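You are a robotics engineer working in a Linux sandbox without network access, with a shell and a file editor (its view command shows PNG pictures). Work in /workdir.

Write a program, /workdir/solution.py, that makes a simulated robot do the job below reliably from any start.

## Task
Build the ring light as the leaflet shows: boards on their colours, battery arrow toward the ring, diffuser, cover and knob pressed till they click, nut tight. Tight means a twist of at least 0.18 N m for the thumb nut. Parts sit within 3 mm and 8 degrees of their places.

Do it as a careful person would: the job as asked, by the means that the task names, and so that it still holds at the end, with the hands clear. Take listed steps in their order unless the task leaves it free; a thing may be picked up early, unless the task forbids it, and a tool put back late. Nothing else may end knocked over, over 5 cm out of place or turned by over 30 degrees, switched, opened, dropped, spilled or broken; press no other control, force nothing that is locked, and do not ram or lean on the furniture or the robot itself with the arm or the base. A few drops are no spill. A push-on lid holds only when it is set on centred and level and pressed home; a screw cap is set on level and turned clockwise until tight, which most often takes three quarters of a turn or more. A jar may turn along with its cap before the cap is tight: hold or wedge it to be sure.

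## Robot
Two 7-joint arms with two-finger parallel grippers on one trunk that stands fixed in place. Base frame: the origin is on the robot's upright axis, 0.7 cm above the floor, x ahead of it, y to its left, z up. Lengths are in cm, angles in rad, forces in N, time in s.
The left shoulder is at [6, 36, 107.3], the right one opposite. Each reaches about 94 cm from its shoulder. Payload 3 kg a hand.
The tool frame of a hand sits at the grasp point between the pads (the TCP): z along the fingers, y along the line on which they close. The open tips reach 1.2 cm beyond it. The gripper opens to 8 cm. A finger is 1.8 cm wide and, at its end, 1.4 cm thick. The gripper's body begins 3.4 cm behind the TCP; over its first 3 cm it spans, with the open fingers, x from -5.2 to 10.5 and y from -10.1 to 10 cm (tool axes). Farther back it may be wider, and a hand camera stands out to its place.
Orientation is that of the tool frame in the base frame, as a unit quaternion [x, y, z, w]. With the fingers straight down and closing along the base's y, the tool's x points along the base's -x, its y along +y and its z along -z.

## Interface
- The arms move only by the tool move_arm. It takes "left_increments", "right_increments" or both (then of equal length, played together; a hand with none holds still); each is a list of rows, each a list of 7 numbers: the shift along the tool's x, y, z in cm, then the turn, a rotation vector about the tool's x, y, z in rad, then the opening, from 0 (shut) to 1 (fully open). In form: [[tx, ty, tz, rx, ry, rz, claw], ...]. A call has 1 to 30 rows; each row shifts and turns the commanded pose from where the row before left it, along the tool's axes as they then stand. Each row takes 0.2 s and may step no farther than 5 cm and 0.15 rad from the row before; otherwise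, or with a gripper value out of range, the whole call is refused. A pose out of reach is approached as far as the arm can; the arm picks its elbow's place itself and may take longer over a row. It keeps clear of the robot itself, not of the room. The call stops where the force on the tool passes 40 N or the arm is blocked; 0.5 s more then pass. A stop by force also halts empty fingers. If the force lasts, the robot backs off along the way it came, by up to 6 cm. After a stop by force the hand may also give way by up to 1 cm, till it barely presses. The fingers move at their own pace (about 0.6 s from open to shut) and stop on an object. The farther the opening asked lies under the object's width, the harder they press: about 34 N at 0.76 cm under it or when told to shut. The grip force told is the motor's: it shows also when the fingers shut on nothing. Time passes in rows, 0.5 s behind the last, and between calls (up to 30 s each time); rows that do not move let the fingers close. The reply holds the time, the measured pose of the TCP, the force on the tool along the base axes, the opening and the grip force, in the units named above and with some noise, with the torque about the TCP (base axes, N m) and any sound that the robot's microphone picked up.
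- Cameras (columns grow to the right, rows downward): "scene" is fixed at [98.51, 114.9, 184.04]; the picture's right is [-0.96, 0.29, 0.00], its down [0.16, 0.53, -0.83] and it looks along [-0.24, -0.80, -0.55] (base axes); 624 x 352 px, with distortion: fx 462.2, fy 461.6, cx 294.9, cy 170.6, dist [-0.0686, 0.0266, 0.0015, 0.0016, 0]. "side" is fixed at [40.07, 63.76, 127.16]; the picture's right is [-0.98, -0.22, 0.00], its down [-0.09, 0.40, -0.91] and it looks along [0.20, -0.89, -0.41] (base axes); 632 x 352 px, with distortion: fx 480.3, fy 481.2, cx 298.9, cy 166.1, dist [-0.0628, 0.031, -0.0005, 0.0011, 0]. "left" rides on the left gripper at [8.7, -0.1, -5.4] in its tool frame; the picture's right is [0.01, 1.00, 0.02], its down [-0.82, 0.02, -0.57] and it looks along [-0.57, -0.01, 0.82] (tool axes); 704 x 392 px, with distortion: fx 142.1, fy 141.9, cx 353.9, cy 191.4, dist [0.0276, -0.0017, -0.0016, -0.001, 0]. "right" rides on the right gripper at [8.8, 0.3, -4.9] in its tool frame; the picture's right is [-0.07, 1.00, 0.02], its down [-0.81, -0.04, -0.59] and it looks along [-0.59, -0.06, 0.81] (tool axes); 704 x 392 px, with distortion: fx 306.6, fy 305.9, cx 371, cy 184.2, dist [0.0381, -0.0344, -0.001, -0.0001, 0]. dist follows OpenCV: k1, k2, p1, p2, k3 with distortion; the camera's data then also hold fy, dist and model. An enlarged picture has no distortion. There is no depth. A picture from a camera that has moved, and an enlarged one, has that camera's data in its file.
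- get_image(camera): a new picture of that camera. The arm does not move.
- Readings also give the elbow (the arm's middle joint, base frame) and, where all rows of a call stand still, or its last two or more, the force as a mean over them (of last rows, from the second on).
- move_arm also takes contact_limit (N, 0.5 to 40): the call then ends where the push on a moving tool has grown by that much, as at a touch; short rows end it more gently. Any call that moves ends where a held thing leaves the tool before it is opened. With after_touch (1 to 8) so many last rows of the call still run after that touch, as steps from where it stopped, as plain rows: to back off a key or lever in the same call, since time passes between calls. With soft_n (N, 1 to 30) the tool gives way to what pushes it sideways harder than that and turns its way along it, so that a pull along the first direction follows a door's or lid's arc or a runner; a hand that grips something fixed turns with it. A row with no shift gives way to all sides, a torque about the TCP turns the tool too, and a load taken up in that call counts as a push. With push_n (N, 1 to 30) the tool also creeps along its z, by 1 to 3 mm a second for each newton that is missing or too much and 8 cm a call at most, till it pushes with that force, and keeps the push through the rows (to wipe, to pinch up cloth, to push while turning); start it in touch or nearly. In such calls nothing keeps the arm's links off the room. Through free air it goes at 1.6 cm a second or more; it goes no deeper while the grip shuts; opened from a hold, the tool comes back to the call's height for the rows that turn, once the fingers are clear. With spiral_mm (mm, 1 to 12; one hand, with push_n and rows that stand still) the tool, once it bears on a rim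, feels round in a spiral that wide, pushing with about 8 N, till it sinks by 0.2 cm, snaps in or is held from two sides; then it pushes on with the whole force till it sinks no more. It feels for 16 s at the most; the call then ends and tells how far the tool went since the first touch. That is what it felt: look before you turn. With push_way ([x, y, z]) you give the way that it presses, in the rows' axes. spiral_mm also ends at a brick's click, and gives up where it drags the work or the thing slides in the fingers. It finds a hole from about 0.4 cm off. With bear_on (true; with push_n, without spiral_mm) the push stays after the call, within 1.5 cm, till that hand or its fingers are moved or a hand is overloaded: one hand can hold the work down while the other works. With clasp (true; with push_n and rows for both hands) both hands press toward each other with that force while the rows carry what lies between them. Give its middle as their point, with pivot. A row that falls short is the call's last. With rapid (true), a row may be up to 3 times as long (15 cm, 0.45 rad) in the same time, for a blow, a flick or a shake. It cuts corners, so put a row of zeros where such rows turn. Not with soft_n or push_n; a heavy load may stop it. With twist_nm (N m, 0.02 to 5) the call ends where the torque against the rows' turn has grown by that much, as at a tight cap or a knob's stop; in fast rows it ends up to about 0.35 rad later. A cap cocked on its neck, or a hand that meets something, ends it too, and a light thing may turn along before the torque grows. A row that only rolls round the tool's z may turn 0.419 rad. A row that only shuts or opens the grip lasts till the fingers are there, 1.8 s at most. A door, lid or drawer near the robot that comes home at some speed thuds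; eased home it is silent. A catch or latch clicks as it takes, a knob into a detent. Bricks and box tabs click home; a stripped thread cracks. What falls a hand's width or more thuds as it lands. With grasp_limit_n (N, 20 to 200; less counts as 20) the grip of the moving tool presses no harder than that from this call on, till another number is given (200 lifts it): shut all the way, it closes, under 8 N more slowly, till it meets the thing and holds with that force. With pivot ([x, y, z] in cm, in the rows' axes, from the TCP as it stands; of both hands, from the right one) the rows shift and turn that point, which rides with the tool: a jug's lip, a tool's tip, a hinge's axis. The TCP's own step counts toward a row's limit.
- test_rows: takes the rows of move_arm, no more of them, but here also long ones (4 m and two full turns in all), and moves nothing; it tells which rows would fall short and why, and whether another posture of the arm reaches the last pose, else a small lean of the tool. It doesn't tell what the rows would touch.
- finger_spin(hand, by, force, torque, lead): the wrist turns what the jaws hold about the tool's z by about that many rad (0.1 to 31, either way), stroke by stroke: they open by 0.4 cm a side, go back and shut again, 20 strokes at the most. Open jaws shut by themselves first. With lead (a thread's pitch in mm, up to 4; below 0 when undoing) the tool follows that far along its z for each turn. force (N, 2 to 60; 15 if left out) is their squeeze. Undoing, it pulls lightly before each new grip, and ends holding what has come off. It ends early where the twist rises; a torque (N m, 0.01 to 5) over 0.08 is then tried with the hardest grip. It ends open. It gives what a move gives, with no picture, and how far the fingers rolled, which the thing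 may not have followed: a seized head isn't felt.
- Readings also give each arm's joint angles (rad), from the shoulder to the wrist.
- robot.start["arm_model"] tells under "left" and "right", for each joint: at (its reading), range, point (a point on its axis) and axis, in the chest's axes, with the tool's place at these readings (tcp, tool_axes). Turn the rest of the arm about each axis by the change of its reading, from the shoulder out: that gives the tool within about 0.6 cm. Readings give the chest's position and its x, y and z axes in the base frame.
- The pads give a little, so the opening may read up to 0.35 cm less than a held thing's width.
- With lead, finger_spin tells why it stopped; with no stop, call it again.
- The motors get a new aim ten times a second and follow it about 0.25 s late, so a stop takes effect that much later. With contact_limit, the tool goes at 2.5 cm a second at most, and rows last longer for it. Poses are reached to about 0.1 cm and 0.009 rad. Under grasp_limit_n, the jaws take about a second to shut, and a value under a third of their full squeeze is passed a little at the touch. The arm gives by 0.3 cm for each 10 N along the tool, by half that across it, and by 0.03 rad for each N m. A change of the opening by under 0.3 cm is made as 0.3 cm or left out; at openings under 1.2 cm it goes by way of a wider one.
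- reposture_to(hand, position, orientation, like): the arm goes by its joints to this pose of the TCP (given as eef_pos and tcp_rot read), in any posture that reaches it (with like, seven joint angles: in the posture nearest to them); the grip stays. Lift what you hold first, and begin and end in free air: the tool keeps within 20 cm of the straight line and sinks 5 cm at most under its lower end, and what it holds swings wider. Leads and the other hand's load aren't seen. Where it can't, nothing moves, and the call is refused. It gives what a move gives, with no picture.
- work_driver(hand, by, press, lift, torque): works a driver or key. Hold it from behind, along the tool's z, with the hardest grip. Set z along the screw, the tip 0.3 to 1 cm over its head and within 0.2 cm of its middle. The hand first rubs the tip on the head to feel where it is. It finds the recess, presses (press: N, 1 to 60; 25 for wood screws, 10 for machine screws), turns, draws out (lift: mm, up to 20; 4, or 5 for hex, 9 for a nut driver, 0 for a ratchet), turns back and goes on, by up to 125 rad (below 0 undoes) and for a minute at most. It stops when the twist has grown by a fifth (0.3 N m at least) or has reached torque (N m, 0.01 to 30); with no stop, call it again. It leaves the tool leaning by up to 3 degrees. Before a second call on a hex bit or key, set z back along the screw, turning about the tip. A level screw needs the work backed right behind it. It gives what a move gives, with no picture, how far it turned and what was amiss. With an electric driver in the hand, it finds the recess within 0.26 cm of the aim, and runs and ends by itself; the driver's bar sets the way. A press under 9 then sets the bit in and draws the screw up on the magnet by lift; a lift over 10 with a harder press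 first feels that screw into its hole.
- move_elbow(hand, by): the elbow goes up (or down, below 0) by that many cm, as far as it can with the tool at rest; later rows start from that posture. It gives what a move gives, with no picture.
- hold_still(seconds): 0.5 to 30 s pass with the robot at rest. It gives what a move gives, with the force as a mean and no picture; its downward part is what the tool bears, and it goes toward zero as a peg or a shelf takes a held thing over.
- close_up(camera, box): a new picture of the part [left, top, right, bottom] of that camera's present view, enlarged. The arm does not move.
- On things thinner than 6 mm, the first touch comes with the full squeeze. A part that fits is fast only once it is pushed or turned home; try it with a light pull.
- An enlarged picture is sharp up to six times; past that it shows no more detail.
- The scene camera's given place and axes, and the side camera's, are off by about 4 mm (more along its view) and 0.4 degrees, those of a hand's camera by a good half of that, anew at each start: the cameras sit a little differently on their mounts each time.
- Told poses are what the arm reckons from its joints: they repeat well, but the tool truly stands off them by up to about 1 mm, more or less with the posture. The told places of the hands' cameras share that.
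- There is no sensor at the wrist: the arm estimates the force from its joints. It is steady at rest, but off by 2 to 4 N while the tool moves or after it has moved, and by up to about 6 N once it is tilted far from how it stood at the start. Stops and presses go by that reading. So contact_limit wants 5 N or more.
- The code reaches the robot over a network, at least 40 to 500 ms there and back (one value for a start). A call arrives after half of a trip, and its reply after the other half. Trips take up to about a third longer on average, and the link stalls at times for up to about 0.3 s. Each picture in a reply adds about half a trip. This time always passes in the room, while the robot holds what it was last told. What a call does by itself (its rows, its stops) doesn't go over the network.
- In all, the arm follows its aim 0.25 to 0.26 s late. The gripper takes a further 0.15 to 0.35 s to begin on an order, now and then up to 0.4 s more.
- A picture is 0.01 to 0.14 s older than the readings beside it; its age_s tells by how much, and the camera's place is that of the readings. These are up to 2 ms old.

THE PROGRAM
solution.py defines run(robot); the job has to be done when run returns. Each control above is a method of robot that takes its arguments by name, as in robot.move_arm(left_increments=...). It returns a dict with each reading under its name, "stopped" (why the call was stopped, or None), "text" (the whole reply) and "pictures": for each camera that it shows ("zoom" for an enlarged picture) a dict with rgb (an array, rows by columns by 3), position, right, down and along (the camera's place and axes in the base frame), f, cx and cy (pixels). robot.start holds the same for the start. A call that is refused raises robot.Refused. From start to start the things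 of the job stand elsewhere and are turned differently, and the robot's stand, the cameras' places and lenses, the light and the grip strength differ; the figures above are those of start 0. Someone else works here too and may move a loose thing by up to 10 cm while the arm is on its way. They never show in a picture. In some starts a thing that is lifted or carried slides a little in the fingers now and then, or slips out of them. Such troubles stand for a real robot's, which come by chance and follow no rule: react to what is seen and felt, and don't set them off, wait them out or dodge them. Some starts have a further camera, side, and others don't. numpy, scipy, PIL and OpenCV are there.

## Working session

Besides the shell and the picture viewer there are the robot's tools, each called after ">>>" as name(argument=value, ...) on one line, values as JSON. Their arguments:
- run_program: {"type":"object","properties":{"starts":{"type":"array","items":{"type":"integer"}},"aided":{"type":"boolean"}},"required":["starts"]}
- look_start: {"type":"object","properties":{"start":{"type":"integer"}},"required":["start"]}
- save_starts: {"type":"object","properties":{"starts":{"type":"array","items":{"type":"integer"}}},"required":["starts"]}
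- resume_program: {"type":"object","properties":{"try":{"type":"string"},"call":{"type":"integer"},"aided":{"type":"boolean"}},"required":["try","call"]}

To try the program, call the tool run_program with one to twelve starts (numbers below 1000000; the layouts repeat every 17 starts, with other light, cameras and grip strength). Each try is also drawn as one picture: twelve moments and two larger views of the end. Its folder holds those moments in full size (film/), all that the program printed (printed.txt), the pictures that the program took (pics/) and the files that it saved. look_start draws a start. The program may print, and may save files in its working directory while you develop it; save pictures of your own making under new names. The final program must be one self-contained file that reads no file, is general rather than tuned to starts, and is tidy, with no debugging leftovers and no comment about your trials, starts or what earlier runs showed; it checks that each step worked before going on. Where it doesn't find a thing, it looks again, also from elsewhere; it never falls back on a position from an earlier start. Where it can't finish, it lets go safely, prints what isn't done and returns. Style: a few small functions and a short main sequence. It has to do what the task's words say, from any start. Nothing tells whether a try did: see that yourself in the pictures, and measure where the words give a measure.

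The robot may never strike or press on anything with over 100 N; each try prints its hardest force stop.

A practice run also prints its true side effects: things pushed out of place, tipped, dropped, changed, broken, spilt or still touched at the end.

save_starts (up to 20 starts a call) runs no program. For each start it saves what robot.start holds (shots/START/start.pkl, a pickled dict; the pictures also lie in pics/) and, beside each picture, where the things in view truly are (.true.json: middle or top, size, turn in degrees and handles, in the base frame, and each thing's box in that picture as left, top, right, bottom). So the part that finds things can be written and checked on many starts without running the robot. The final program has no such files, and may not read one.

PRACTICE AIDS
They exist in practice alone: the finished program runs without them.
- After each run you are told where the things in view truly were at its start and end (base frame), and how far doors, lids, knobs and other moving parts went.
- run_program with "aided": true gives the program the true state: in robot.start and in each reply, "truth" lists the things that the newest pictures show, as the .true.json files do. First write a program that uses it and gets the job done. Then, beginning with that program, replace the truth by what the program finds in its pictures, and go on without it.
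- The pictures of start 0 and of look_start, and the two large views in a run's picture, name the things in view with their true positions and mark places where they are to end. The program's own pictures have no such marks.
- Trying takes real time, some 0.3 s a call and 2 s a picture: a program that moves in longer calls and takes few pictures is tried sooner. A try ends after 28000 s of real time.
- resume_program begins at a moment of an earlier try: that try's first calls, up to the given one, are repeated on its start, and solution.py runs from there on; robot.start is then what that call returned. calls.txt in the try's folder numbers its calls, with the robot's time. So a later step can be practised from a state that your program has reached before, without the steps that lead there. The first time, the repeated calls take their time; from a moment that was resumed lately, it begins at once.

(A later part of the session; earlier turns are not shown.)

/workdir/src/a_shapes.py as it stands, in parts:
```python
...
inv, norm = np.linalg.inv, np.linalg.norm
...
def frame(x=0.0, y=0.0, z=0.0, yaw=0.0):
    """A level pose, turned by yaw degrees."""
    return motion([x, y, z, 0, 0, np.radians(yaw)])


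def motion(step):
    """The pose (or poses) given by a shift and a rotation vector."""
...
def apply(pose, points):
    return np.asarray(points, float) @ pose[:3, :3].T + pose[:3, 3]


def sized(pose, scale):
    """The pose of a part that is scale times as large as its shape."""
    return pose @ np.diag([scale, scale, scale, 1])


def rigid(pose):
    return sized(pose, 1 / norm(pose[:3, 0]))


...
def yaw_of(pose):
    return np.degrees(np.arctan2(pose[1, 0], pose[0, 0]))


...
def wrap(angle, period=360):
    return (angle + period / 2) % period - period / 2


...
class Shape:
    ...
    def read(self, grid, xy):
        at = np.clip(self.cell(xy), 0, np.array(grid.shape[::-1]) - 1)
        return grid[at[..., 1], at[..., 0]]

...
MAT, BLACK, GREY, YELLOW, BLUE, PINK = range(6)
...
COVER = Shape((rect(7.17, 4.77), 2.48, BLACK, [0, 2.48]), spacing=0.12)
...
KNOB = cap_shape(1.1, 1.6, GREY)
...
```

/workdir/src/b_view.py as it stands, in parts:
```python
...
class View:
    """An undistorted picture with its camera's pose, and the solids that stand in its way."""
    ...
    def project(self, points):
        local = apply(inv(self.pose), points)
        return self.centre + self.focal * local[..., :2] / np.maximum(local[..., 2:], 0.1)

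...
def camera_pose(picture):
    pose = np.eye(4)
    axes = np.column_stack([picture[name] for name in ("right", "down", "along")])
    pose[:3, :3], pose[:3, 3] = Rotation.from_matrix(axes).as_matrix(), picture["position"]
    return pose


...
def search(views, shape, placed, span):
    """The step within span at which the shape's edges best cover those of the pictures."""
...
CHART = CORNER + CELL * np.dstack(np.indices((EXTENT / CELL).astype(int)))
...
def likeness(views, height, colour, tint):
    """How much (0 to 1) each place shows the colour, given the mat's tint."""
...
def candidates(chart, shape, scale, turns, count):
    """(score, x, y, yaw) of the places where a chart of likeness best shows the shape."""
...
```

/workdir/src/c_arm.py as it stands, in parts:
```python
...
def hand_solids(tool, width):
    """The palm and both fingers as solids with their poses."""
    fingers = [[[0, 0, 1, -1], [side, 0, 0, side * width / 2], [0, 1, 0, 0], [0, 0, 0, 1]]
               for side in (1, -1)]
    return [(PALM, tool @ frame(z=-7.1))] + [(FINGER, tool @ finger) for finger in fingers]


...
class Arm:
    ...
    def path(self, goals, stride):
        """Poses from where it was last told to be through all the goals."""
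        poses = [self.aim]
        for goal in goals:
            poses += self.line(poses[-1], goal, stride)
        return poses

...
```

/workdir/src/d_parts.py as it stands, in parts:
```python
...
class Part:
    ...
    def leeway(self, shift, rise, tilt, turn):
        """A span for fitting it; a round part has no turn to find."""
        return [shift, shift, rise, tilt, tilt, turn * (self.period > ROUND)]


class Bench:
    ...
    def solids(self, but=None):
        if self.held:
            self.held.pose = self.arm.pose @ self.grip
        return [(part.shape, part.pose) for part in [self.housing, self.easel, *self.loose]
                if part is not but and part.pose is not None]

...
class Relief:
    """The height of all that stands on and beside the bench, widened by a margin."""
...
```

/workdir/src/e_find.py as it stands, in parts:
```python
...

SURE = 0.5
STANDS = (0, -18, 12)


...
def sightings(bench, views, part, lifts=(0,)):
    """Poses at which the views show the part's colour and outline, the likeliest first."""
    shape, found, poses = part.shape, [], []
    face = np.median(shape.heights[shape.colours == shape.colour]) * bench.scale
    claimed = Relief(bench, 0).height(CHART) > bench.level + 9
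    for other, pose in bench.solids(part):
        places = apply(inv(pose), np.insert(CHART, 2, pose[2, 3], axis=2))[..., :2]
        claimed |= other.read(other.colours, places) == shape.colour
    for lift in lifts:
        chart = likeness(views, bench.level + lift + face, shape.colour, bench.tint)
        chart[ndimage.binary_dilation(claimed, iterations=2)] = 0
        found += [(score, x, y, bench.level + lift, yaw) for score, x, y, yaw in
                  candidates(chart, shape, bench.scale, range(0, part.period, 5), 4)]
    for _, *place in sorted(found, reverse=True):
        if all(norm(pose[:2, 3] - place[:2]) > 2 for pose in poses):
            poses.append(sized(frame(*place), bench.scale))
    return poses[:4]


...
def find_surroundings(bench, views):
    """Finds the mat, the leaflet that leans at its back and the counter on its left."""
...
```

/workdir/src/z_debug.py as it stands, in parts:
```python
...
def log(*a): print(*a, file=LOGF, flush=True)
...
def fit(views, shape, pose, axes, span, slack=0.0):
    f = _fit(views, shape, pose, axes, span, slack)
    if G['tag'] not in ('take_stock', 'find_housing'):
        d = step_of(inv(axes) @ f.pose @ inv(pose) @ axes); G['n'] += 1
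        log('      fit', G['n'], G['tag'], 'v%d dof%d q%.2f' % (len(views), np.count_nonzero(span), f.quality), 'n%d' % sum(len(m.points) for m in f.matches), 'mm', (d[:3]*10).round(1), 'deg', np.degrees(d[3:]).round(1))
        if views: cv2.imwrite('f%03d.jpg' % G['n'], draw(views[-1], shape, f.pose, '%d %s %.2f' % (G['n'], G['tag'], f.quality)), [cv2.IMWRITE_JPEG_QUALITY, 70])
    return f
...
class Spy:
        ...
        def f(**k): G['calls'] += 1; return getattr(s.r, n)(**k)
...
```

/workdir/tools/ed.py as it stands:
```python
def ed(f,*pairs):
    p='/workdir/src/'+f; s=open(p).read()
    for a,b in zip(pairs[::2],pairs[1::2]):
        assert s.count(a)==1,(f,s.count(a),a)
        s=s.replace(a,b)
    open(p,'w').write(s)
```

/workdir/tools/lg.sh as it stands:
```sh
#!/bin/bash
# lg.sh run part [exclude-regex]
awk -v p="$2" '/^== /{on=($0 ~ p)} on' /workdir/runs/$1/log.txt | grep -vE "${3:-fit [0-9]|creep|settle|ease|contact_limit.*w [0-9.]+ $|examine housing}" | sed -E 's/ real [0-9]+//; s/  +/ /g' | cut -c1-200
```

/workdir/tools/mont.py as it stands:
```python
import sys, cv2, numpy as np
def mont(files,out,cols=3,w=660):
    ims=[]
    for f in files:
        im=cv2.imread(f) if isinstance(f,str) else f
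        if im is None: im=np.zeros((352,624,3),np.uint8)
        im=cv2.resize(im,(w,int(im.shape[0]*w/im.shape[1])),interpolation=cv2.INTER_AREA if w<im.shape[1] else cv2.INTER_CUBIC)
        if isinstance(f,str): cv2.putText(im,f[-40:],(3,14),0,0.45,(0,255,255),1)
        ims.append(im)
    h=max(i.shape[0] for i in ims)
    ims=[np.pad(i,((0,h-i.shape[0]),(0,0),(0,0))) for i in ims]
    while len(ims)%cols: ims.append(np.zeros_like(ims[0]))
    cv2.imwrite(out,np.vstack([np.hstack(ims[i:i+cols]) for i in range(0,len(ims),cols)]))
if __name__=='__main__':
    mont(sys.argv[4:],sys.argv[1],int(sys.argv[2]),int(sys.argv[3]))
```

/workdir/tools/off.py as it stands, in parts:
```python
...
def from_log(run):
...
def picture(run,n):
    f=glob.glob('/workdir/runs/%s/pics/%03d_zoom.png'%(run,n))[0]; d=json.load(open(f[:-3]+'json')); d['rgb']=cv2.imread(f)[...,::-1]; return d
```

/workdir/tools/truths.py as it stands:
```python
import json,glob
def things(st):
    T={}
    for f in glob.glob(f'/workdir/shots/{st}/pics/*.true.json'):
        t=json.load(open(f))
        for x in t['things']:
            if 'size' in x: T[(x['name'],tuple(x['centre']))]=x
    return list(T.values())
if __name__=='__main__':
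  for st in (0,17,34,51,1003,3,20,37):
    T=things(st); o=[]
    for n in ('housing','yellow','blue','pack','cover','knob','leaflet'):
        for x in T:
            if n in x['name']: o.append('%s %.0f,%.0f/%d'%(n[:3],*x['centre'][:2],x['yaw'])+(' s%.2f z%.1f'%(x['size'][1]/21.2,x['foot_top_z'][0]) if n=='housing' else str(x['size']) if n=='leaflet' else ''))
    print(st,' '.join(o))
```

```bash
cd /workdir && r=runs/020_start12; tools/lg.sh 020_start12 cover 'creep|settle|ease|stock|fit' | grep -E "examine cover \[8|pick|seat|set_" | head -30; python3 tools/mont.py out/m.png 3 520 $r/f221.jpg $r/f224.jpg $r/f233.jpg $(ls $r/pics/*zoom.png | head -5); grep -E "stock|easel" $r/log.txt | head -2 | cut -c1-500
```

```text
 examine cover [86.00 -35.75 75.78 y5.0 t0.0] -> False None call 610 t=901
 examine cover [86.00 -33.25 75.78 y5.0 t0.0] -> False None call 614 t=911
 examine cover [86.00 -33.25 75.78 y5.0 t0.0] -> False None call 636 t=966
 examine cover [86.00 -35.50 75.78 y5.0 t0.0] -> False [51.95 -46.16 75.90 y0.3 t0.0] call 654 t=1005
 examine cover [84.25 -34.50 78.18 y105.0 t0.0] -> False [51.95 -46.16 75.90 y0.3 t0.0] call 658 t=1015
 examine cover [86.00 -35.75 75.78 y5.0 t0.0] -> False [51.95 -46.16 75.90 y0.3 t0.0] call 691 t=1089
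 examine cover [86.00 -33.25 75.78 y5.0 t0.0] -> False [51.95 -46.16 75.90 y0.3 t0.0] call 695 t=1099
 examine cover [86.00 -33.25 75.78 y175.0 t0.0] -> False [51.95 -46.16 75.90 y0.3 t0.0] call 718 t=1155
 examine cover [86.00 -35.50 75.78 y5.0 t0.0] -> False [53.16 -60.63 75.78 y91.1 t0.0] call 742 t=1208
 examine cover [84.25 -34.00 78.18 y175.0 t0.0] -> False [53.16 -60.63 75.78 y91.1 t0.0] call 746 t=1218
 examine cover [86.00 -35.75 75.78 y5.0 t0.0] -> False [35.21 -4.09 75.79 y136.6 t0.0] call 778 t=1296
 examine cover [86.00 -33.25 75.78 y5.0 t0.0] -> False [35.21 -4.09 75.79 y136.6 t0.0] call 782 t=1306
 examine cover [86.00 -33.25 75.78 y5.0 t0.0] -> False [35.21 -4.09 75.79 y136.6 t0.0] call 806 t=1363
 examine cover [86.00 -35.50 75.78 y5.0 t0.0] -> False [51.95 -46.19 75.80 y0.3 t0.0] call 824 t=1402
 examine cover [84.50 -34.00 78.18 y175.0 t0.0] -> False [51.95 -46.19 75.80 y0.3 t0.0] call 828 t=1413
 examine cover [86.00 -33.25 75.78 y5.0 t0.0] -> False [51.95 -46.19 75.80 y0.3 t0.0] call 861 t=1489
 examine cover [86.00 -35.75 75.78 y5.0 t0.0] -> False [51.95 -46.19 75.80 y0.3 t0.0] call 865 t=1500
 examine cover [86.00 -33.25 75.78 y5.0 t0.0] -> False [52.63 -19.85 75.80 y90.7 t0.0] call 888 t=1556
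 examine cover [86.00 -35.50 75.78 y5.0 t0.0] -> False [51.92 -46.13 75.88 y0.1 t0.0] call 906 t=1596
 examine cover [84.25 -34.50 78.18 y105.0 t0.0] -> False [51.92 -46.13 75.88 y0.1 t0.0] call 910 t=1606
 examine cover [86.00 -33.25 75.78 y5.0 t0.0] -> False [51.92 -46.13 75.88 y0.1 t0.0] call 943 t=1681
 examine cover [86.00 -35.75 75.78 y5.0 t0.0] -> False [51.92 -46.13 75.88 y0.1 t0.0] call 947 t=1692
 examine cover [86.00 -33.25 75.78 y175.0 t0.0] -> False [51.92 -46.13 75.88 y0.1 t0.0] call 970 t=1745
 examine cover [86.00 -35.50 75.78 y5.0 t0.0] -> False [53.17 -60.70 75.75 y90.8 t0.0] call 992 t=1794
 examine cover [84.50 -34.00 78.18 y175.0 t0.0] -> False [53.17 -60.70 75.75 y90.8 t0.0] call 1000 t=1816
 examine cover [86.00 -33.25 75.78 y5.0 t0.0] -> False [53.17 -60.70 75.75 y90.8 t0.0] call 1029 t=1879
 examine cover [86.00 -35.75 75.78 y5.0 t0.0] -> False [53.17 -60.70 75.75 y90.8 t0.0] call 1033 t=1889
 examine cover [86.00 -33.25 75.78 y175.0 t0.0] -> False [52.62 -19.98 75.78 y90.7 t0.0] call 1055 t=1940
 examine cover [87.00 -34.25 75.78 y90.0 t0.0] -> True [86.57 -34.38 75.78 y90.6 t0.0] call 1077 t=1989
 seat_taken None [6.45 8.26 -1.06 y170.4 t0.0]
  easel [90.55 -20.50 76.08 y0.6 t0.0] counter 23.8 tint [-0.01 -0.17  5.07]
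  stock yellow[71.35 -53.82 75.84 y-35.1 t0.0] yellow[78.41 -56.57 75.92 y-40.7 t0.0] blue b[60.47 -54.82 75.84 y167.9 t0.0] blue b[88.56 -53.41 75.89 y-1.3 t0.0] diffus[75.59 8.80 75.85 y10.0 t0.0] batter[62.78 -39.05 75.65 y56.4 t0.0] coverNone cradle[61.69 -6.44 75.76 y90.7 t0.0] nut[59.81 -27.45 75.73 y-0.0 t0.0] knob[85.66 -44.28 75.79 y5.0 t0.0]
```

View /workdir/out/m.png

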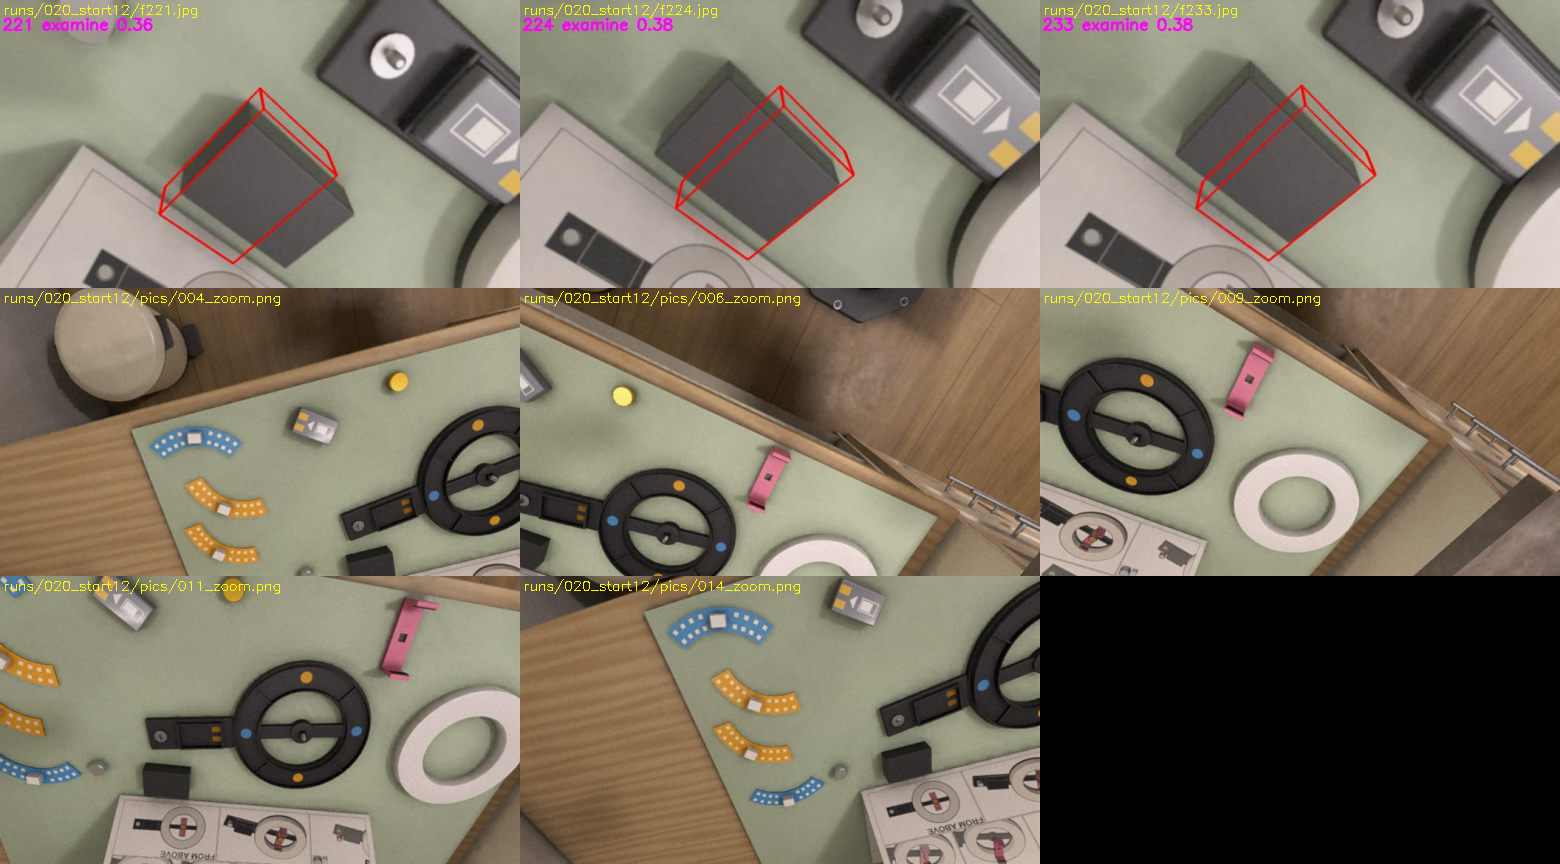

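```bash
cd /workdir && cat tools/t5.py | head -40; cat runs/020_start12/pics/004_zoom.json | head -c 700; echo; ls runs/020_start12/pics | head -20; head -8 runs/020_start12/calls.txt; ls runs/020_start12/*.pkz | tr '\n' ' ' | sed 's/runs.020_start12.//g'; du -sh runs; df -h /workdir | tail -1
```

```text
from base import *
CAL=pickle.load(open('out/cal.pkl','rb'))
NAMES={'yellow board':'yellow light board','blue board':'blue light board','battery':'battery pack','cradle':'phone cradle','cover':'battery cover','diffuser':'diffuser ring','nut':'thumb nut','knob':'dimmer knob'}
class R: pass
import base
_c=base.candidates
def cand(ch,sh,*a):
    r=_c(ch,sh,a[0],a[1],4)
    if sh in (LEAFLET,KNOB,NUT,BATTERY,COVER): print('     ',[k for k in SH if SH[k] is sh][0][-6:],[round(float(x[0]),2) for x in r],end='')
    return r[:a[2]]
base.candidates=cand
for st_ in CAL:
    LOG,tags,st=pickle.load(open(f'runs/005_start{st_}/log.pkl','rb'))
    x=CAL[st_]; s=x[10]; R.start=st
    t0=time.time(); b=Bench(R,kit())
    views=[View(p,np.eye(4),fing(rd)) for (p,rd),t in zip(LOG,tags) if t[0]=='wide']
    ok=find_housing(b,views); t1=time.time(); find_surroundings(b,views)
    T=things(st_); L=([truth_pose(t,1) for t in T if 'leaflet' in t['name']]+[np.eye(4)])[0]
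    print(st_,ok,'H',b.housing.pose[:3,3]-x[6:9],'s %.3f %.3f'%(norm(b.housing.pose[:3,0]),s),'easel',(inv(L)@b.easel.pose)[:2,3],'%.1f'%yaw_of(inv(L)@b.easel.pose),'counter',b.counter)
    cv=iter([View(p,np.eye(4),fing(rd)) for (p,rd),t in zip(LOG,tags) if t[0]=='cal'][3:])
    import base; base.look_from=lambda *a:[next(cv)]
    read_pockets(b,calibrate(b)); t2=time.time()
    if 0: print('   cal',b.housing.pose[:3,3]-x[6:9],'%.4f'%(b.scale-s),step_of(b.mount)-x[:6],[[round(yaw_of(q)) for q in p.seats] for p in b.loose[1:3]])
    for v in views: v.pose=v.pose@b.mount
    take_stock(b,views); o=[]
    for p in b.loose:
        if p.pose is None: o.append(p.name+' NONE'); continue
        e=min((inv(truth_pose(t,s))@p.pose for t in T if t['name']==NAMES[p.name]),key=lambda e:norm(e[:3,3]))
        o.append('%s %.1f/%.0f/%.2f'%(p.name[:4],norm(e[:3,3]),wrap(yaw_of(e),p.period),fit(views,p.shape,p.pose,rigid(p.pose),np.zeros(6)).quality))
    print('  ',' '.join(o),'t %.1f %.1f %.1f'%(t1-t0,t2-t1,time.time()-t2))
{"position": [53.38, -46.14, 119.38], "right": [0.2345, 0.971, 0.0476], "down": [0.9123, -0.2367, 0.334], "along": [0.3356, -0.0348, -0.9414], "f": 435.0, "cx": 353.3, "cy": 261.0, "age_s": 0.077}
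000_left.json
000_left.png
000_right.json
000_right.png
000_scene.json
000_scene.png
000_side.json
000_side.png
004_zoom.json
004_zoom.png
006_zoom.json
006_zoom.png
009_zoom.json
009_zoom.png
011_zoom.json
011_zoom.png
014_zoom.json
014_zoom.png
017_zoom.json
017_zoom.png
1 2.4 s move_arm
2 6.7 s move_arm
3 6.8 s close_up
4 10.4 s move_arm
5 10.5 s close_up
6 12.4 s move_arm
7 12.5 s close_up
8 15.1 s move_arm
s0025.pkz s0029.pkz s0070.pkz s0078.pkz s0082.pkz s0117.pkz s0121.pkz s0156.pkz s0164.pkz s0168.pkz s0207.pkz s0211.pkz s0240.pkz s0244.pkz s0276.pkz s0280.pkz s0314.pkz s0318.pkz s0352.pkz s0360.pkz s0364.pkz s0402.pkz s0410.pkz s0414.pkz s0470.pkz s0474.pkz s0512.pkz s0540.pkz s0544.pkz s0588.pkz s0596.pkz s0673.pkz s0760.pkz s0843.pkz s0924.pkz s1011.pkz s1077.pkz s1111.pkz s1115.pkz s1163.pkz s1193.pkz s1197.pkz s1234.pkz s1242.pkz s1246.pkz s1286.pkz s1438.pkz s1464.pkz s1468.pkz s1474.pkz s1478.pkz s1484.pkz s1488.pkz s1494.pkz s1498.pkz s1505.pkz s1509.pkz s1515.pkz s1519.pkz s1525.pkz s1529.pkz s1535.pkz s1539.pkz s1545.pkz s1549.pkz s1555.pkz s1560.pkz 1.5G	runs
/dev/vda        252G  3.0G   79G   4% /
```

```bash
cd /workdir && cat >> tools/off.py <<'EOF'
from truths import things
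def truth_pose(t,s):
    p=frame(*t['centre'][:2],t['foot_top_z'][0],t['yaw'])
    if 'housing' in t['name']: p=p@frame(-6.3*s)
    if 'light board' in t['name']: p=p@frame(0,.95*s,0,90)
    return sized(p,s)
NAMES={'yellow board':'yellow light board','blue board':'blue light board','battery':'battery pack','cradle':'phone cradle','cover':'battery cover','diffuser':'diffuser ring','nut':'thumb nut','knob':'dimmer knob'}
def zooms(run): return sorted(int(os.path.basename(f).split('_')[0]) for f in glob.glob('/workdir/runs/%s/pics/*_zoom.png'%run))
def surveyed(run):
    b=from_log(run); l=[l for l in open('/workdir/runs/%s/log.txt'%run) if l.startswith('  cal')][0]
    b.mount=motion(eval(l.split('mount')[1])); views=[]
    for n in zooms(run)[:5]:
        p=picture(run,n); views.append(View(p,b.mount,hand_solids(camera_pose(p)@inv(b.arm.camera),8)))
    G['tag']='take_stock'; G['calls']=0; find_surroundings(b,views); return b,views
EOF
PYTHONPATH=tools python3 - <<'EOF'
from ed import ed
ed('e_find.py','''        chart = likeness(views, bench.level + lift + face, shape.colour, bench.tint)
''','''        chart = np.minimum(*[likeness(views, bench.level + lift + height, shape.colour, bench.tint)
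                             for height in (FOOT * face, face)])
''','''SURE = 0.5
''','''SURE = 0.5
FOOT = 0.2
''')
EOF
cat > tools/t8.py <<'EOF'
from off import *
import off
for run in sys.argv[1:]:
  b,views=surveyed(run); T=things(int(run.split('start')[1])%17)
  for off.FOOT in (1,0.2):
    for p in b.loose: p.pose=None
    o=[]
    for p in b.loose:
        S=sightings(b,views,p); TP=[truth_pose(t,b.scale) for t in T if t['name']==NAMES[p.name]]
        def err(q): e=min((inv(t)@q for t in TP),key=lambda e:norm(e[:3,3])); return norm(e[:2,3]),abs(wrap(yaw_of(e),p.period))*(p.period>15)
        k=[i for i,q in enumerate(S) if err(q)[0]<2]
        if 'board' in p.name or p.name in('diffuser','nut','cradle'):
            p.pose=S[0]
            if k[:1]!=[0] or err(S[0])[0]>.8 or err(S[0])[1]>8: o.append('%s %s %.1f/%.0f'%(p.name,k,*err(S[0])))
            continue
        F=[fit(views,p.shape,q,rigid(q),p.leeway(1,.3,0,.15)) for q in S]; p.pose=max(F,key=lambda f:f.quality).pose
        o.append('%s %s '%(p.name[:4],k)+('%.1f/%.0f q%.2f'%(*err(S[k[0]]),F[k[0]].quality) if k else '')+' false %.2f'%max([f.quality for i,f in enumerate(F) if i not in k]+[0]))
    print(run[4:],off.FOOT,' | '.join(o),flush=True)
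EOF
timeout 570 python3 tools/t8.py $(ls runs | grep -E '^0(18|19|20)')
```

```text
start1 1 batt [0] 0.2/1 q0.82 false 0.36 | cove [0] 0.1/3 q0.92 false 0.40 | knob [0] 0.2/0 q0.67 false 0.31
start1 0.2 batt [0] 0.2/1 q0.82 false 0.36 | cove [0] 0.3/2 q0.92 false 0.40 | knob []  false 0.31
start2 1 batt [0] 0.2/0 q0.82 false 0.32 | cove [0] 0.2/1 q0.91 false 0.50 | knob [0] 0.3/0 q0.69 false 0.63
start2 0.2 batt [0] 0.1/0 q0.82 false 0.32 | cove [0] 0.2/1 q0.91 false 0.34 | knob []  false 0.38
start4 1 batt [0] 0.1/2 q0.86 false 0.29 | cove [0] 0.2/1 q0.93 false 0.42 | knob [0] 0.1/0 q0.68 false 0.39
start4 0.2 batt [0] 0.1/2 q0.86 false 0.29 | cove [0] 0.2/1 q0.93 false 0.45 | knob []  false 0.39
start5 1 batt [0] 0.2/2 q0.87 false 0.25 | cove [0] 0.2/1 q0.85 false 0.55 | knob [0] 0.2/0 q0.83 false 0.82
start5 0.2 batt [0] 0.1/2 q0.87 false 0.26 | cove [0] 0.2/1 q0.85 false 0.55 | knob []  false 0.82
start0 1 batt [0] 0.1/1 q0.85 false 0.25 | cove [0] 0.2/5 q0.91 false 0.49 | nut [1] 58.8/0 | knob [0] 0.0/0 q0.76 false 0.60
start0 0.2 batt [0] 0.2/1 q0.84 false 0.20 | cove [0] 0.0/5 q0.91 false 0.49 | knob []  false 0.60
start3 1 batt [0] 0.1/2 q0.80 false 0.26 | cove [0] 0.0/3 q0.85 false 0.40 | knob [0] 0.2/0 q0.77 false 0.65
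start3 0.2 batt [0] 0.1/2 q0.80 false 0.25 | cove [0] 0.0/3 q0.85 false 0.57 | knob [1] 1.0/0 q0.77 false 0.34
start6 1 batt [0] 0.1/1 q0.88 false 0.24 | cove [0] 0.2/2 q0.92 false 0.00 | knob [0] 0.2/0 q0.59 false 0.35
start6 0.2 batt [0] 0.1/1 q0.88 false 0.24 | cove [0] 0.2/2 q0.92 false 0.37 | knob []  false 0.39
start8 1 batt [0] 0.1/3 q0.79 false 0.30 | cove [0] 1.4/87 q0.44 false 0.32 | cradle [0] 1.3/2 | knob [0] 0.3/0 q0.76 false 0.31
start8 0.2 batt [0] 0.1/3 q0.79 false 0.35 | cove [0] 0.2/3 q0.90 false 0.31 | cradle [0] 1.0/2 | knob []  false 0.32
start10 1 batt [0] 0.1/1 q0.82 false 0.27 | cove [0] 0.3/4 q0.92 false 0.45 | knob [0] 0.2/0 q0.57 false 0.35
start10 0.2 batt [0] 0.1/1 q0.82 false 0.24 | cove [0] 0.3/1 q0.92 false 0.35 | knob []  false 0.50
start12 1 batt [0] 0.1/1 q0.83 false 0.29 | cove [0, 1] 1.6/86 q0.36 false 0.32 | knob [0] 0.3/0 q0.72 false 0.47
start12 0.2 batt [0] 0.1/1 q0.83 false 0.29 | cove [0] 0.2/4 q0.75 false 0.55 | knob []  false 0.52
start15 1 batt [0] 0.2/0 q0.82 false 0.31 | cove [1] 1.4/89 q0.30 false 0.49 | knob [1] 0.2/0 q0.53 false 0.31
start15 0.2 batt [0] 0.2/0 q0.82 false 0.31 | cove [0] 0.4/4 q0.87 false 0.56 | knob []  false 0.42
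start7 1 batt [0] 0.1/2 q0.72 false 0.23 | cove [1] 0.2/2 q0.87 false 0.66 | knob [0] 0.1/0 q0.53 false 0.55
start7 0.2 batt [1] 0.3/2 q0.72 false 0.22 | cove [0] 0.2/2 q0.87 false 0.63 | knob []  false 0.55
```

```bash
cd /workdir && PYTHONPATH=tools python3 - <<'EOF'
from ed import ed
ed('e_find.py','''                             for height in (FOOT * face, face)])
''','''                             for height in heights], 0)
''','np.minimum(*[likeness','np.min([likeness','''FOOT = 0.2
''','','''    claimed = Relief''','''    heights = (0.2 * face, face) if shape is COVER else (face,)
    claimed = Relief''','''                             for height in heights''','''                        for height in heights''')
EOF
cat > tools/t9.py <<'EOF'
from off import *
ims=[]
for run in sys.argv[1:]:
    b,views=surveyed(run); T=things(int(run.split('start')[1])%17); t=[t for t in T if t['name']=='dimmer knob'][0]
    ch=likeness(views,b.level+1.6*b.scale,GREY,b.tint); m=ndimage.binary_fill_holes(b.mat)
    hull=cv2.fillConvexPoly(np.zeros(m.shape,np.uint8),cv2.convexHull(cv2.findNonZero(np.uint8(m))),1)>0
    cl=Relief(b,0).height(CHART)>b.level+9
    for o,pose in b.solids(b.loose[-1]): cl|=o.read(o.colours,apply(inv(pose),np.insert(CHART,2,pose[2,3],axis=2))[...,:2])==GREY
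    ch2=ch*~ndimage.binary_dilation(cl,iterations=2)
    print(run,['%.2f%s'%(s,'T' if norm(np.array([x,y])-t['centre'][:2])<1.5 else 'm' if hull[int((x-35)*4),int((y+85)*4)] else '') for s,x,y,_ in candidates(ch2,KNOB,b.scale,[0],7)])
    im=np.dstack([ch2*255,ch*255,np.maximum(ch*255,60*hull+40*m)]).astype(np.uint8)[40:280]
    v=views[3]; u=v.project(np.array(t['centre'])).astype(int); im[:80,:80]=cv2.resize(v.rgb[u[1]-20:u[1]+20,u[0]-20:u[0]+20,::-1],(80,80))
    cv2.imwrite('/tmp/off/k%s.png'%run,im); ims.append('/tmp/off/k%s.png'%run)
os.system('cd /workdir; python3 tools/mont.py out/m.png 3 500 '+' '.join(ims))
EOF
timeout 570 python3 tools/t9.py $(ls runs | grep -E '^0(18|19|20)')
```

```text
018_start1 ['0.71T', '0.58', '0.51', '0.51', '0.48', '0.46m', '0.46']
018_start2 ['0.74T', '0.54', '0.52', '0.51', '0.50m', '0.49', '0.47m']
018_start4 ['0.65T', '0.48m', '0.43m', '0.42m', '0.39m', '0.39m', '0.36']
018_start5 ['0.66T', '0.56', '0.54', '0.49', '0.48', '0.47', '0.42']
019_start0 ['0.61T', '0.56', '0.53', '0.49', '0.47', '0.47', '0.47']
019_start3 ['0.65T', '0.42', '0.41', '0.36', '0.35', '0.34m', '0.33']
019_start6 ['0.75T', '0.57', '0.56', '0.55', '0.55', '0.53m', '0.53m']
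019_start8 ['0.63T', '0.51', '0.49m', '0.47', '0.47', '0.46', '0.44']
020_start10 ['0.70T', '0.55', '0.55', '0.53', '0.45m', '0.45m', '0.44']
020_start12 ['0.64T', '0.53m', '0.53', '0.51', '0.51', '0.48', '0.47']
020_start15 ['0.80m', '0.78T', '0.57m', '0.57', '0.54', '0.54', '0.53']
020_start7 ['0.57T', '0.54', '0.53', '0.49', '0.47', '0.45', '0.42']
```

View /workdir/out/m.png

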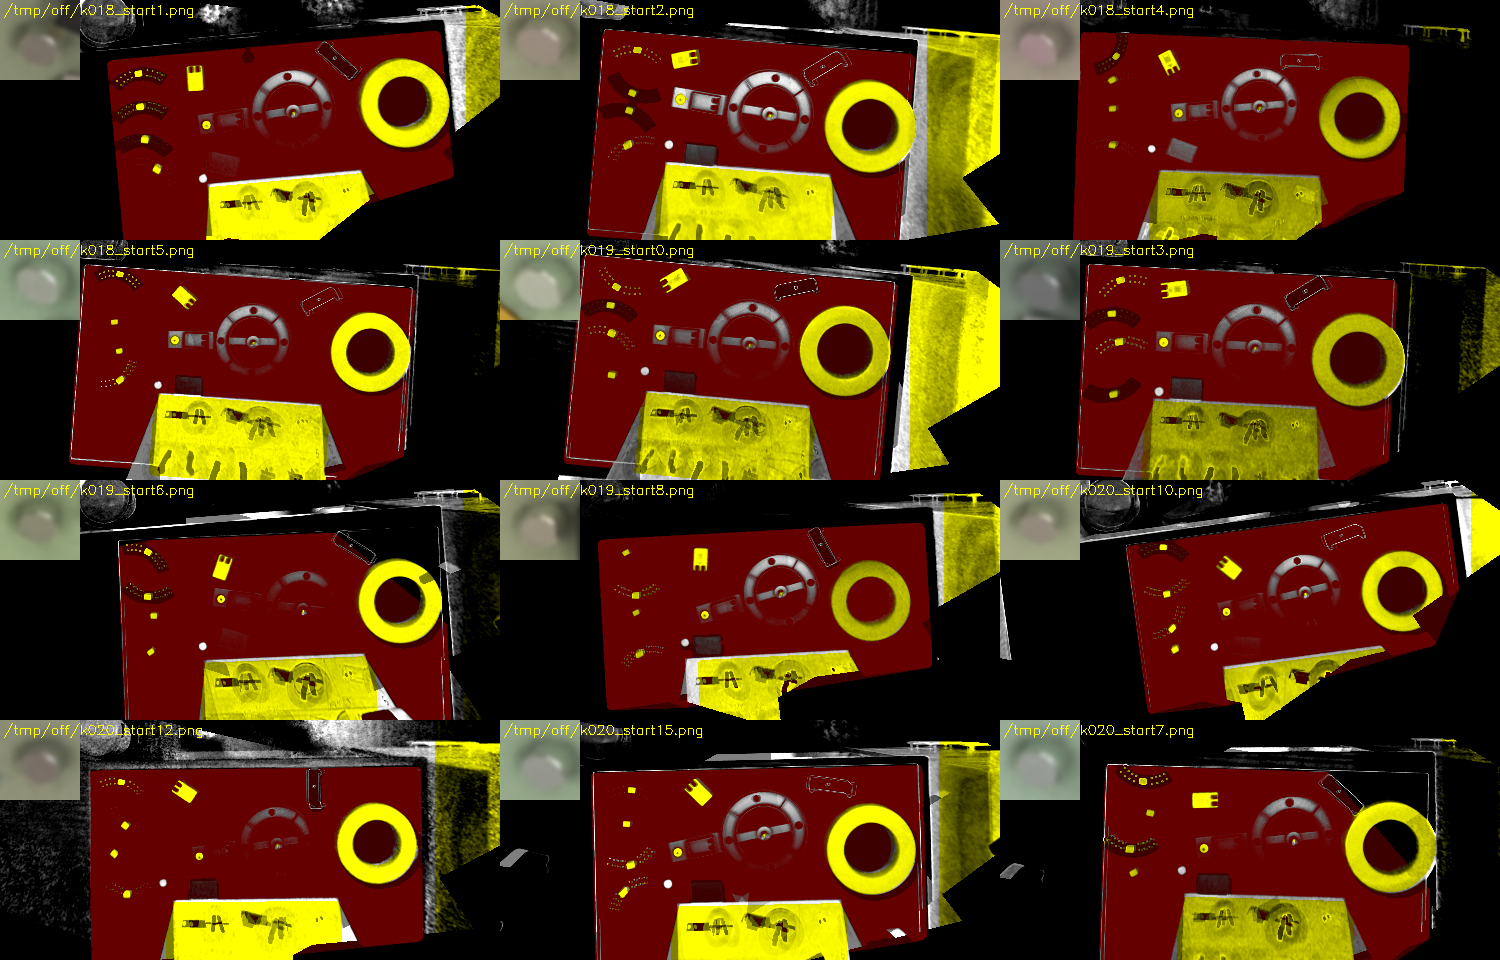

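```bash
cd /workdir && python3 - <<'EOF'
import re,glob,collections
D=collections.defaultdict(list)
for f in sorted(glob.glob('runs/0[12][089]*/log.txt')):
    part=None; lastq=None
    for l in open(f):
        if l.startswith('== '): part=l[3:].split(' call')[0]
        m=re.search(r'fit \d+ (\w+) v1 dof(\d) q(\S+) n(\d+) mm (.*) deg (.*)',l)
        if m and m[1]=='check_grip': D[part].append((float(m[3]),f.split('/')[1][2:],m[2],m[4],re.sub(r'\s+',' ',m[5]),m[6].strip('[]').split()[1],l.split()[1]))
for p,v in D.items():
    print(p,len(v),'median',sorted(v)[len(v)//2][0]); 
    for x in sorted(v)[:5]: print('    ',*x)
EOF
tools/lg.sh 020_start10 diffuser 'creep|settle|ease|examine v' | tail -22
```

```text
yellow board 109 median 0.83
     0.36 8_start1 0 224 [0. 0. 0.] 0. 61
     0.37 0_start12 0 223 [ 0. -0. 0.] -0. 26
     0.38 0_start12 0 231 [-0. 0. -0.] 0. 22
     0.44 0_start10 0 232 [0. 0. 0.] -0. 65
     0.57 0_start7 0 205 [-0. 0. -0.] -0. 25
blue board 211 median 0.77
     0.08 0_start15 0 183 [ 0. -0. -0.] 0. 158
     0.17 0_start15 0 186 [0. 0. 0.] 0. 172
     0.23 0_start15 0 185 [ 0. -0. 0.] 0. 168
     0.27 0_start12 0 184 [0. 0. 0.] 0. 79
     0.32 0_start12 0 187 [-0. -0. -0.] -0. 71
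diffuser 51 median 0.84
     0.12 0_start12 0 194 [ 0. -0. -0.] 0. 175
     0.14 0_start12 0 196 [ 0. 0. -0.] 0. 171
     0.28 0_start10 0 168 [-0. -0. -0.] 0. 123
     0.39 9_start8 0 113 [-0. -0. -0.] 0. 100
     0.43 8_start1 0 207 [-0. 0. -0.] -0. 120
battery 34 median 0.94
     0.32 8_start2 0 298 [ 0. -0. 0.] 0. 139
     0.4 9_start8 0 293 [-0. 0. -0.] -0. 125
     0.55 9_start0 0 309 [0. 0. 0.] 0. 123
     0.57 9_start3 0 311 [-0. 0. -0.] -0. 124
     0.59 8_start1 0 297 [ 0. -0. 0.] 0. 145
cover 38 median 0.81
     0.21 9_start6 0 196 [ 0. -0. 0.] -0. 146
     0.22 9_start3 0 146 [-0. -0. -0.] 0. 194
     0.28 9_start8 0 229 [ 0. -0. 0.] -0. 149
     0.29 9_start3 0 145 [-0. -0. -0.] 0. 168
     0.3 9_start3 0 146 [0. 0. 0.] 0. 246
cradle 46 median 0.81
     0.18 9_start0 0 138 [ 0. -0. 0.] 0. 286
     0.52 9_start6 0 162 [-0. -0. -0.] -0. 287
     0.57 9_start6 0 164 [ 0. -0. 0.] 0. 235
     0.58 9_start6 0 159 [-0. -0. -0.] -0. 248
     0.58 9_start8 0 136 [ 0. -0. -0.] -0. 182
nut 7 median 0.88
     0.33 0_start12 0 160 [0. 0. 0.] 0. 499
     0.68 9_start8 0 163 [0. 0. 0.] -0. 197
     0.82 0_start12 0 160 [0. 0. 0.] 0. 496
     0.88 0_start12 4 165 [ 1.1 -0.1 0. ] -0.7 500
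     0.89 9_start8 0 178 [ 0. -0. 0.] -0. 201
knob 8 median 0.86
     0.26 9_start8 0 141 [-0. 0. -0.] 0. 224
     0.5 9_start8 0 143 [-0. 0. -0.] 0. 239
     0.64 9_start8 0 142 [ 0. -0. 0.] -0. 243
     0.82 9_start8 4 144 [ 0.3 0. -0.6] -1.3 240
     0.86 9_start8 0 135 [ 0. -0. 0.] 0. 227
Traceback (most recent call last):
 File "solution.py", line 1334, in run
 try: _run(Spy(robot))
 ~~~~^^^^^^^^^^^^
 File "solution.py", line 1234, in run
 build_in(bench, bench.loose[0])
 ~~~~~~~~^^^^^^^^^^^^^^^^^^^^^^^
 File "solution.py", line 1267, in g
 try: r = f(*a, **k)
 ~^^^^^^^^^
 File "solution.py", line 1224, in build_in
 free_hand(bench)
 ~~~~~~~~~^^^^^^^
 File "solution.py", line 1267, in g
 try: r = f(*a, **k)
 ~^^^^^^^^^
 File "solution.py", line 1050, in free_hand
 spot = min(planner.spots(), key=lambda spot: distance(spot, arm.pose) / 10
ValueError: min() iterable argument is empty

END call 349 t=547
```

```bash
cd /workdir && python3 - <<'EOF'
import re,glob,collections
D=collections.defaultdict(list)
for f in sorted(glob.glob('runs/0[12][089]*/log.txt')):
    part=None; lastq=None
    for l in open(f):
        if l.startswith('== '): part=l[3:].split(' call')[0]
        m=re.search(r'fit \d+ (\w+) v1 dof(\d) q(\S+) n(\d+) mm (.*) deg (.*)',l)
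        if m and m[1]=='check_grip':
            if m[2]=='0': q0=m[3]
            else: D[part].append((float(m[3]),q0,f.split('/')[1][2:],re.sub(r'\s+',' ',m[5]),m[6].strip('[]').split()[1],l.split()[1]))
for p,v in D.items():
    print(p,len(v),'median',sorted(v)[len(v)//2][0]); 
    for x in sorted(v)[:3]: print('    ',*x)
EOF
tools/lg.sh 020_start10 diffuser 'creep|settle|ease|examine v|track' | head -30
```

```text
yellow board 53 median 0.88
     0.61 0.80 8_start4 [-6.7 -0.6 -2. ] 16.3 50
     0.76 0.74 0_start12 [ 0.4 -0.1 -0. ] -0.1 41
     0.76 0.74 0_start12 [ 0.4 -0.1 0. ] -0.1 43
blue board 121 median 0.77
     0.69 0.56 0_start15 [ 0.3 -0.5 -0.8] 0.3 144
     0.7 0.56 0_start15 [ 0.4 -0.6 -0.7] 0.1 143
     0.71 0.32 0_start15 [ 0. -0.1 0.4] 2.1 129
diffuser 26 median 0.9
     0.51 0.12 0_start12 [ 0.2 0.2 -2.8] 0.8 176
     0.59 0.14 0_start12 [ 0.2 -0.4 -2.8] 0.8 172
     0.64 0.28 0_start10 [ 1.7 0.4 -2.1] 1.6 124
battery 16 median 0.95
     0.94 0.40 9_start8 [-1.1 0.4 0.1] -0.1 126
     0.94 0.57 9_start3 [-0.6 0.2 -0.3] -0.1 125
     0.94 0.61 9_start8 [ 2.2 -0.5 -1.2] -0.2 122
cover 18 median 0.87
     0.74 0.30 9_start3 [ 1.9 -0.1 -0.4] -0.2 247
     0.75 0.22 9_start3 [ 0.7 0. -1.2] -0.1 195
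     0.76 0.70 9_start3 [ 1.2 0.3 -0.5] -0.2 221
cradle 22 median 0.85
     0.62 0.67 9_start6 [0.4 0.1 1.6] 4.4 160
     0.8 0.18 9_start0 [1.4 0.1 0.1] -0.4 287
     0.8 0.75 9_start0 [ 0.6 -0.1 -0.1] -0. 259
nut 3 median 0.9
     0.88 0.33 0_start12 [ 1.1 -0.1 0. ] -0.7 500
     0.9 0.68 9_start8 [-1.3 0.5 1. ] -1.1 198
     0.9 0.89 9_start8 [ 0.5 -0.1 -0.3] -0.1 202
knob 4 median 0.96
     0.82 0.50 9_start8 [ 0.3 0. -0.6] -1.3 240
     0.92 0.64 9_start8 [ 0.5 0.1 -0. ] 0.5 244
     0.96 0.26 9_start8 [-2. -0.4 0.7] -0.6 225
== diffuser call 302 t=476
 examine housing [73.13 -8.94 76.23 y-76.2 t0.0] -> True [73.13 -8.94 76.22 y-76.2 t0.0] call 306 t=484
 examine diffuser [72.49 15.13 76.21 y0.0 t0.0] -> True [72.55 15.17 76.26 y0.0 t0.0] call 310 t=492
 seat_taken None [-24.77 5.46 -0.96 y76.2 t0.0]
 pick diffuser pitch -0 w 3.99 open 5.19 h 1.68 twist 37 stretch 67.7 call 310 t=492
 move [] ['contact_limit'] 1 F [-0.1 -0.1 -0.1] tcp [65.58 11.04 77.89] tw 37 Mz 0.13 w 5.17 
 picked w 3.92 F 35
 set_in twist 53 stretch 56.2 call 323 t=506
 fit 117 check_grip v1 dof0 q0.88 n168 mm [-0. 0. -0.] deg [ 0. -0. -0.]
 fit 120 check_grip v1 dof0 q0.90 n168 mm [-0. 0. -0.] deg [ 0. -0. -0.]
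 bear [8] [] 3 F [-0.6 0.4 7.9] rel [0.02 0.07 0.92 y-0.2 t0.0] 
 move [] ['push_n', 'push_way', 'spiral_mm'] 1 F [ 2.6 -3.4 8.7] rel [-0.21 0.11 0.54 y1.5 t0.0] the right tool went since the first touch: [-0.1, -0.12, -0.38]
 bear [10] [] 0 F [ 2.6 -3.4 8.7] rel [-0.21 0.11 0.54 y1.5 t0.0] the right tool went since the first touch: [-0.1, -0.12, -0.38]
 fit 123 check_grip v1 dof0 q0.28 n168 mm [-0. -0. -0.] deg [ 0. 0. -0.]
 fit 124 check_grip v1 dof4 q0.64 n173 mm [ 1.7 0.4 -2.1] deg [0. 1.6 0. ]
 fit 125 check_grip v1 dof4 q0.79 n157 mm [ 0.7 0.8 -2.8] deg [0. 0.3 0. ]
 fit 126 check_grip v1 dof4 q0.78 n161 mm [ 0.7 0.9 -2.8] deg [ 0. 0.3 -0. ]
 TROUBLE in check_grip the diffuser has slipped
 TROUBLE in set_in the diffuser has slipped
 free_hand w 3.92 call 349 t=547
Traceback (most recent call last):
 File "solution.py", line 1215, in build_in
 advance(bench, part)
 ~~~~~~~^^^^^^^^^^^^^
 File "solution.py", line 1321, in g
 return f(b, p)
 File "solution.py", line 1092, in advance
 return set_in(bench, part, inv(bench.housing.pose) @ plan.goal)
 File "solution.py", line 1267, in g
 try: r = f(*a, **k)
```

```bash
cd /workdir && for r in $(ls runs | grep -E '^0(18|19|20)'); do echo $r; tools/lg.sh $r diffuser | grep -E "rel|seat_taken [0-9]|seat_taken None .-?0|snap|TROUBLE" | sed -E "s/the right tool went since the first touch//; s/\['push_n', 'push_way', 'spiral_mm'\]/spiral/; s/\(right hand\)//" | cut -c1-140; done
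```

```text
018_start1
 bear [8] [] 8 F [-3.2 -2.4 7. ] rel [0.07 0.06 0.06 y-0.1 t0.4] 
 seat_taken 0 [0.06 -0.05 0.06 y76.2 t0.3]
 move [] [] 1 F [-6.9 -3. 26.1] tcp [72.17 -7.51 79.43] tw 30 Mz 0.07 w 7.96 heard: snap
018_start2
 bear [8] [] 7 F [-2.7 -0.6 7.1] rel [0.05 -0.06 0.09 y0.3 t0.2] 
 seat_taken 0 [-0.03 -0.03 0.04 y105.4 t0.1]
 move [] [] 1 F [-8.3 -4. 24.1] tcp [ 74.38 -13.09 79.12] tw 16 Mz 0.13 w 7.99 heard: snap
 bear [24] [] 2 F [-8.3 -4. 24.1] tcp [ 74.38 -13.09 79.12] tw 16 Mz 0.13 w 7.99 heard: snap
018_start4
 bear [8] [] 7 F [-4.9 -1. 8.5] rel [0.04 -0.02 0.04 y-0.0 t0.3] 
 seat_taken 0 [0.03 -0.03 -0.04 y91.3 t0.0]
 move [] [] 1 F [-6. -2.4 21. ] tcp [ 71.23 -16.61 79.04] tw 33 Mz -0.12 w 7.99 heard: snap
018_start5
 bear [8] [] 3 F [ 0.2 -0.1 7. ] rel [0.01 -0.05 0.93 y0.3 t0.1] 
 move [] spiral 1 F [0.6 0.3 1.3] rel [-0.34 -0.19 0.29 y-0.4 t0.9] : [-0.33, -0.13, -0.73] | stopped in row 1 : it sa
 seat_taken 0 [-0.01 -0.07 0.02 y106.8 t0.9]
 move [] [] 1 F [-6.3 -2.7 23.6] tcp [ 70.42 -18.56 79.03] tw 29 Mz -0.06 w 7.96 heard: snap
 bear [24] [] 2 F [-6.3 -2.7 23.6] tcp [ 70.42 -18.56 79.03] tw 29 Mz -0.06 w 7.96 heard: snap
019_start0
 bear [8] [] 8 F [-1. 0.5 8.1] rel [0.11 0.02 0.03 y0.0 t0.6] 
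 seat_taken 0 [0.03 -0.07 0.03 y106.4 t0.2]
 move [] [] 1 F [-4.5 -0.4 21.5] tcp [ 71.34 -18.15 79.24] tw 24 Mz -0.10 w 7.99 heard: snap
019_start3
 bear [8] [] 8 F [-0.2 0. 7.3] rel [0.05 0.03 0.05 y-0.4 t0.4] 
 seat_taken 0 [-0.01 -0.02 0.00 y91.1 t0.1]
 move [] [] 1 F [-8.9 -2.8 21.7] tcp [ 71.9 -16.49 79.18] tw 26 Mz -0.24 w 8.00 heard: snap
019_start6
 TROUBLE in track the diffuser is no longer where it was
 TROUBLE in pick the diffuser is no longer where it was
 bear [8] [] 9 F [-1.8 -1.3 8.6] rel [0.04 0.06 0.09 y0.0 t0.7] 
 seat_taken 0 [0.03 -0.02 -0.04 y105.2 t0.4]
 move [] [] 1 F [-6.1 -1.2 21.2] tcp [73.55 -8.89 80.58] tw 106 Mz -0.07 w 7.94 heard: snap
019_start8
 bear [8] [] 3 F [-2.3 -2.1 6.8] rel [0.03 0.03 0.83 y0.1 t0.2] 
 move [] spiral 1 F [-1.7 -1.8 -0.2] rel [-0.26 -0.15 0.33 y-0.0 t2.4] : [-0.35, -0.2, -0.82] | stopped in row 1 : it 
 bear [10] [] 2 F [-4.5 -3. 8.6] rel [-0.24 -0.14 0.33 y-0.0 t2.4] 
 seat_taken 0 [0.02 -0.02 -0.05 y77.9 t2.4]
 move [] [] 1 F [-9.2 -2.9 21.9] tcp [ 71.97 -11.71 80.28] tw 41 Mz 0.25 w 7.96 heard: snap
020_start10
 bear [8] [] 3 F [-0.6 0.4 7.9] rel [0.02 0.07 0.92 y-0.2 t0.0] 
 move [] spiral 1 F [ 2.6 -3.4 8.7] rel [-0.21 0.11 0.54 y1.5 t0.0] : [-0.1, -0.12, -0.38]
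 bear [10] [] 0 F [ 2.6 -3.4 8.7] rel [-0.21 0.11 0.54 y1.5 t0.0] : [-0.1, -0.12, -0.38]
 TROUBLE in check_grip the diffuser has slipped
 TROUBLE in set_in the diffuser has slipped
020_start12
 bear [8] [] 4 F [-2.6 -1.4 7.6] rel [0.04 -0.03 1.00 y-0.2 t0.1] 
 move [] spiral 1 F [ 1. -2.1 7.6] rel [-0.34 0.30 0.66 y2.4 t0.5] : [-0.27, -0.07, -0.3]
 bear [10] [] 1 F [-1.2 -2. 10.3] rel [-0.30 0.26 0.67 y1.5 t0.5] 
 TROUBLE in check_grip the diffuser has slipped
 TROUBLE in set_in the diffuser has slipped
 TROUBLE in check_grip the diffuser has slipped
 bear [8] [] 8 F [ 0. -2.1 8.3] rel [0.02 0.00 0.11 y0.0 t0.5] 
 seat_taken 0 [0.03 0.00 -0.05 y90.1 t0.4]
 move [] [] 1 F [-7.7 -4.4 23.2] tcp [ 74.89 -12.71 79.96] tw 36 Mz -0.06 w 8.00 heard: snap
 bear [24] [] 2 F [-7.7 -4.4 23.2] tcp [ 74.89 -12.71 79.96] tw 36 Mz -0.06 w 8.00 heard: snap
020_start15
020_start7
```

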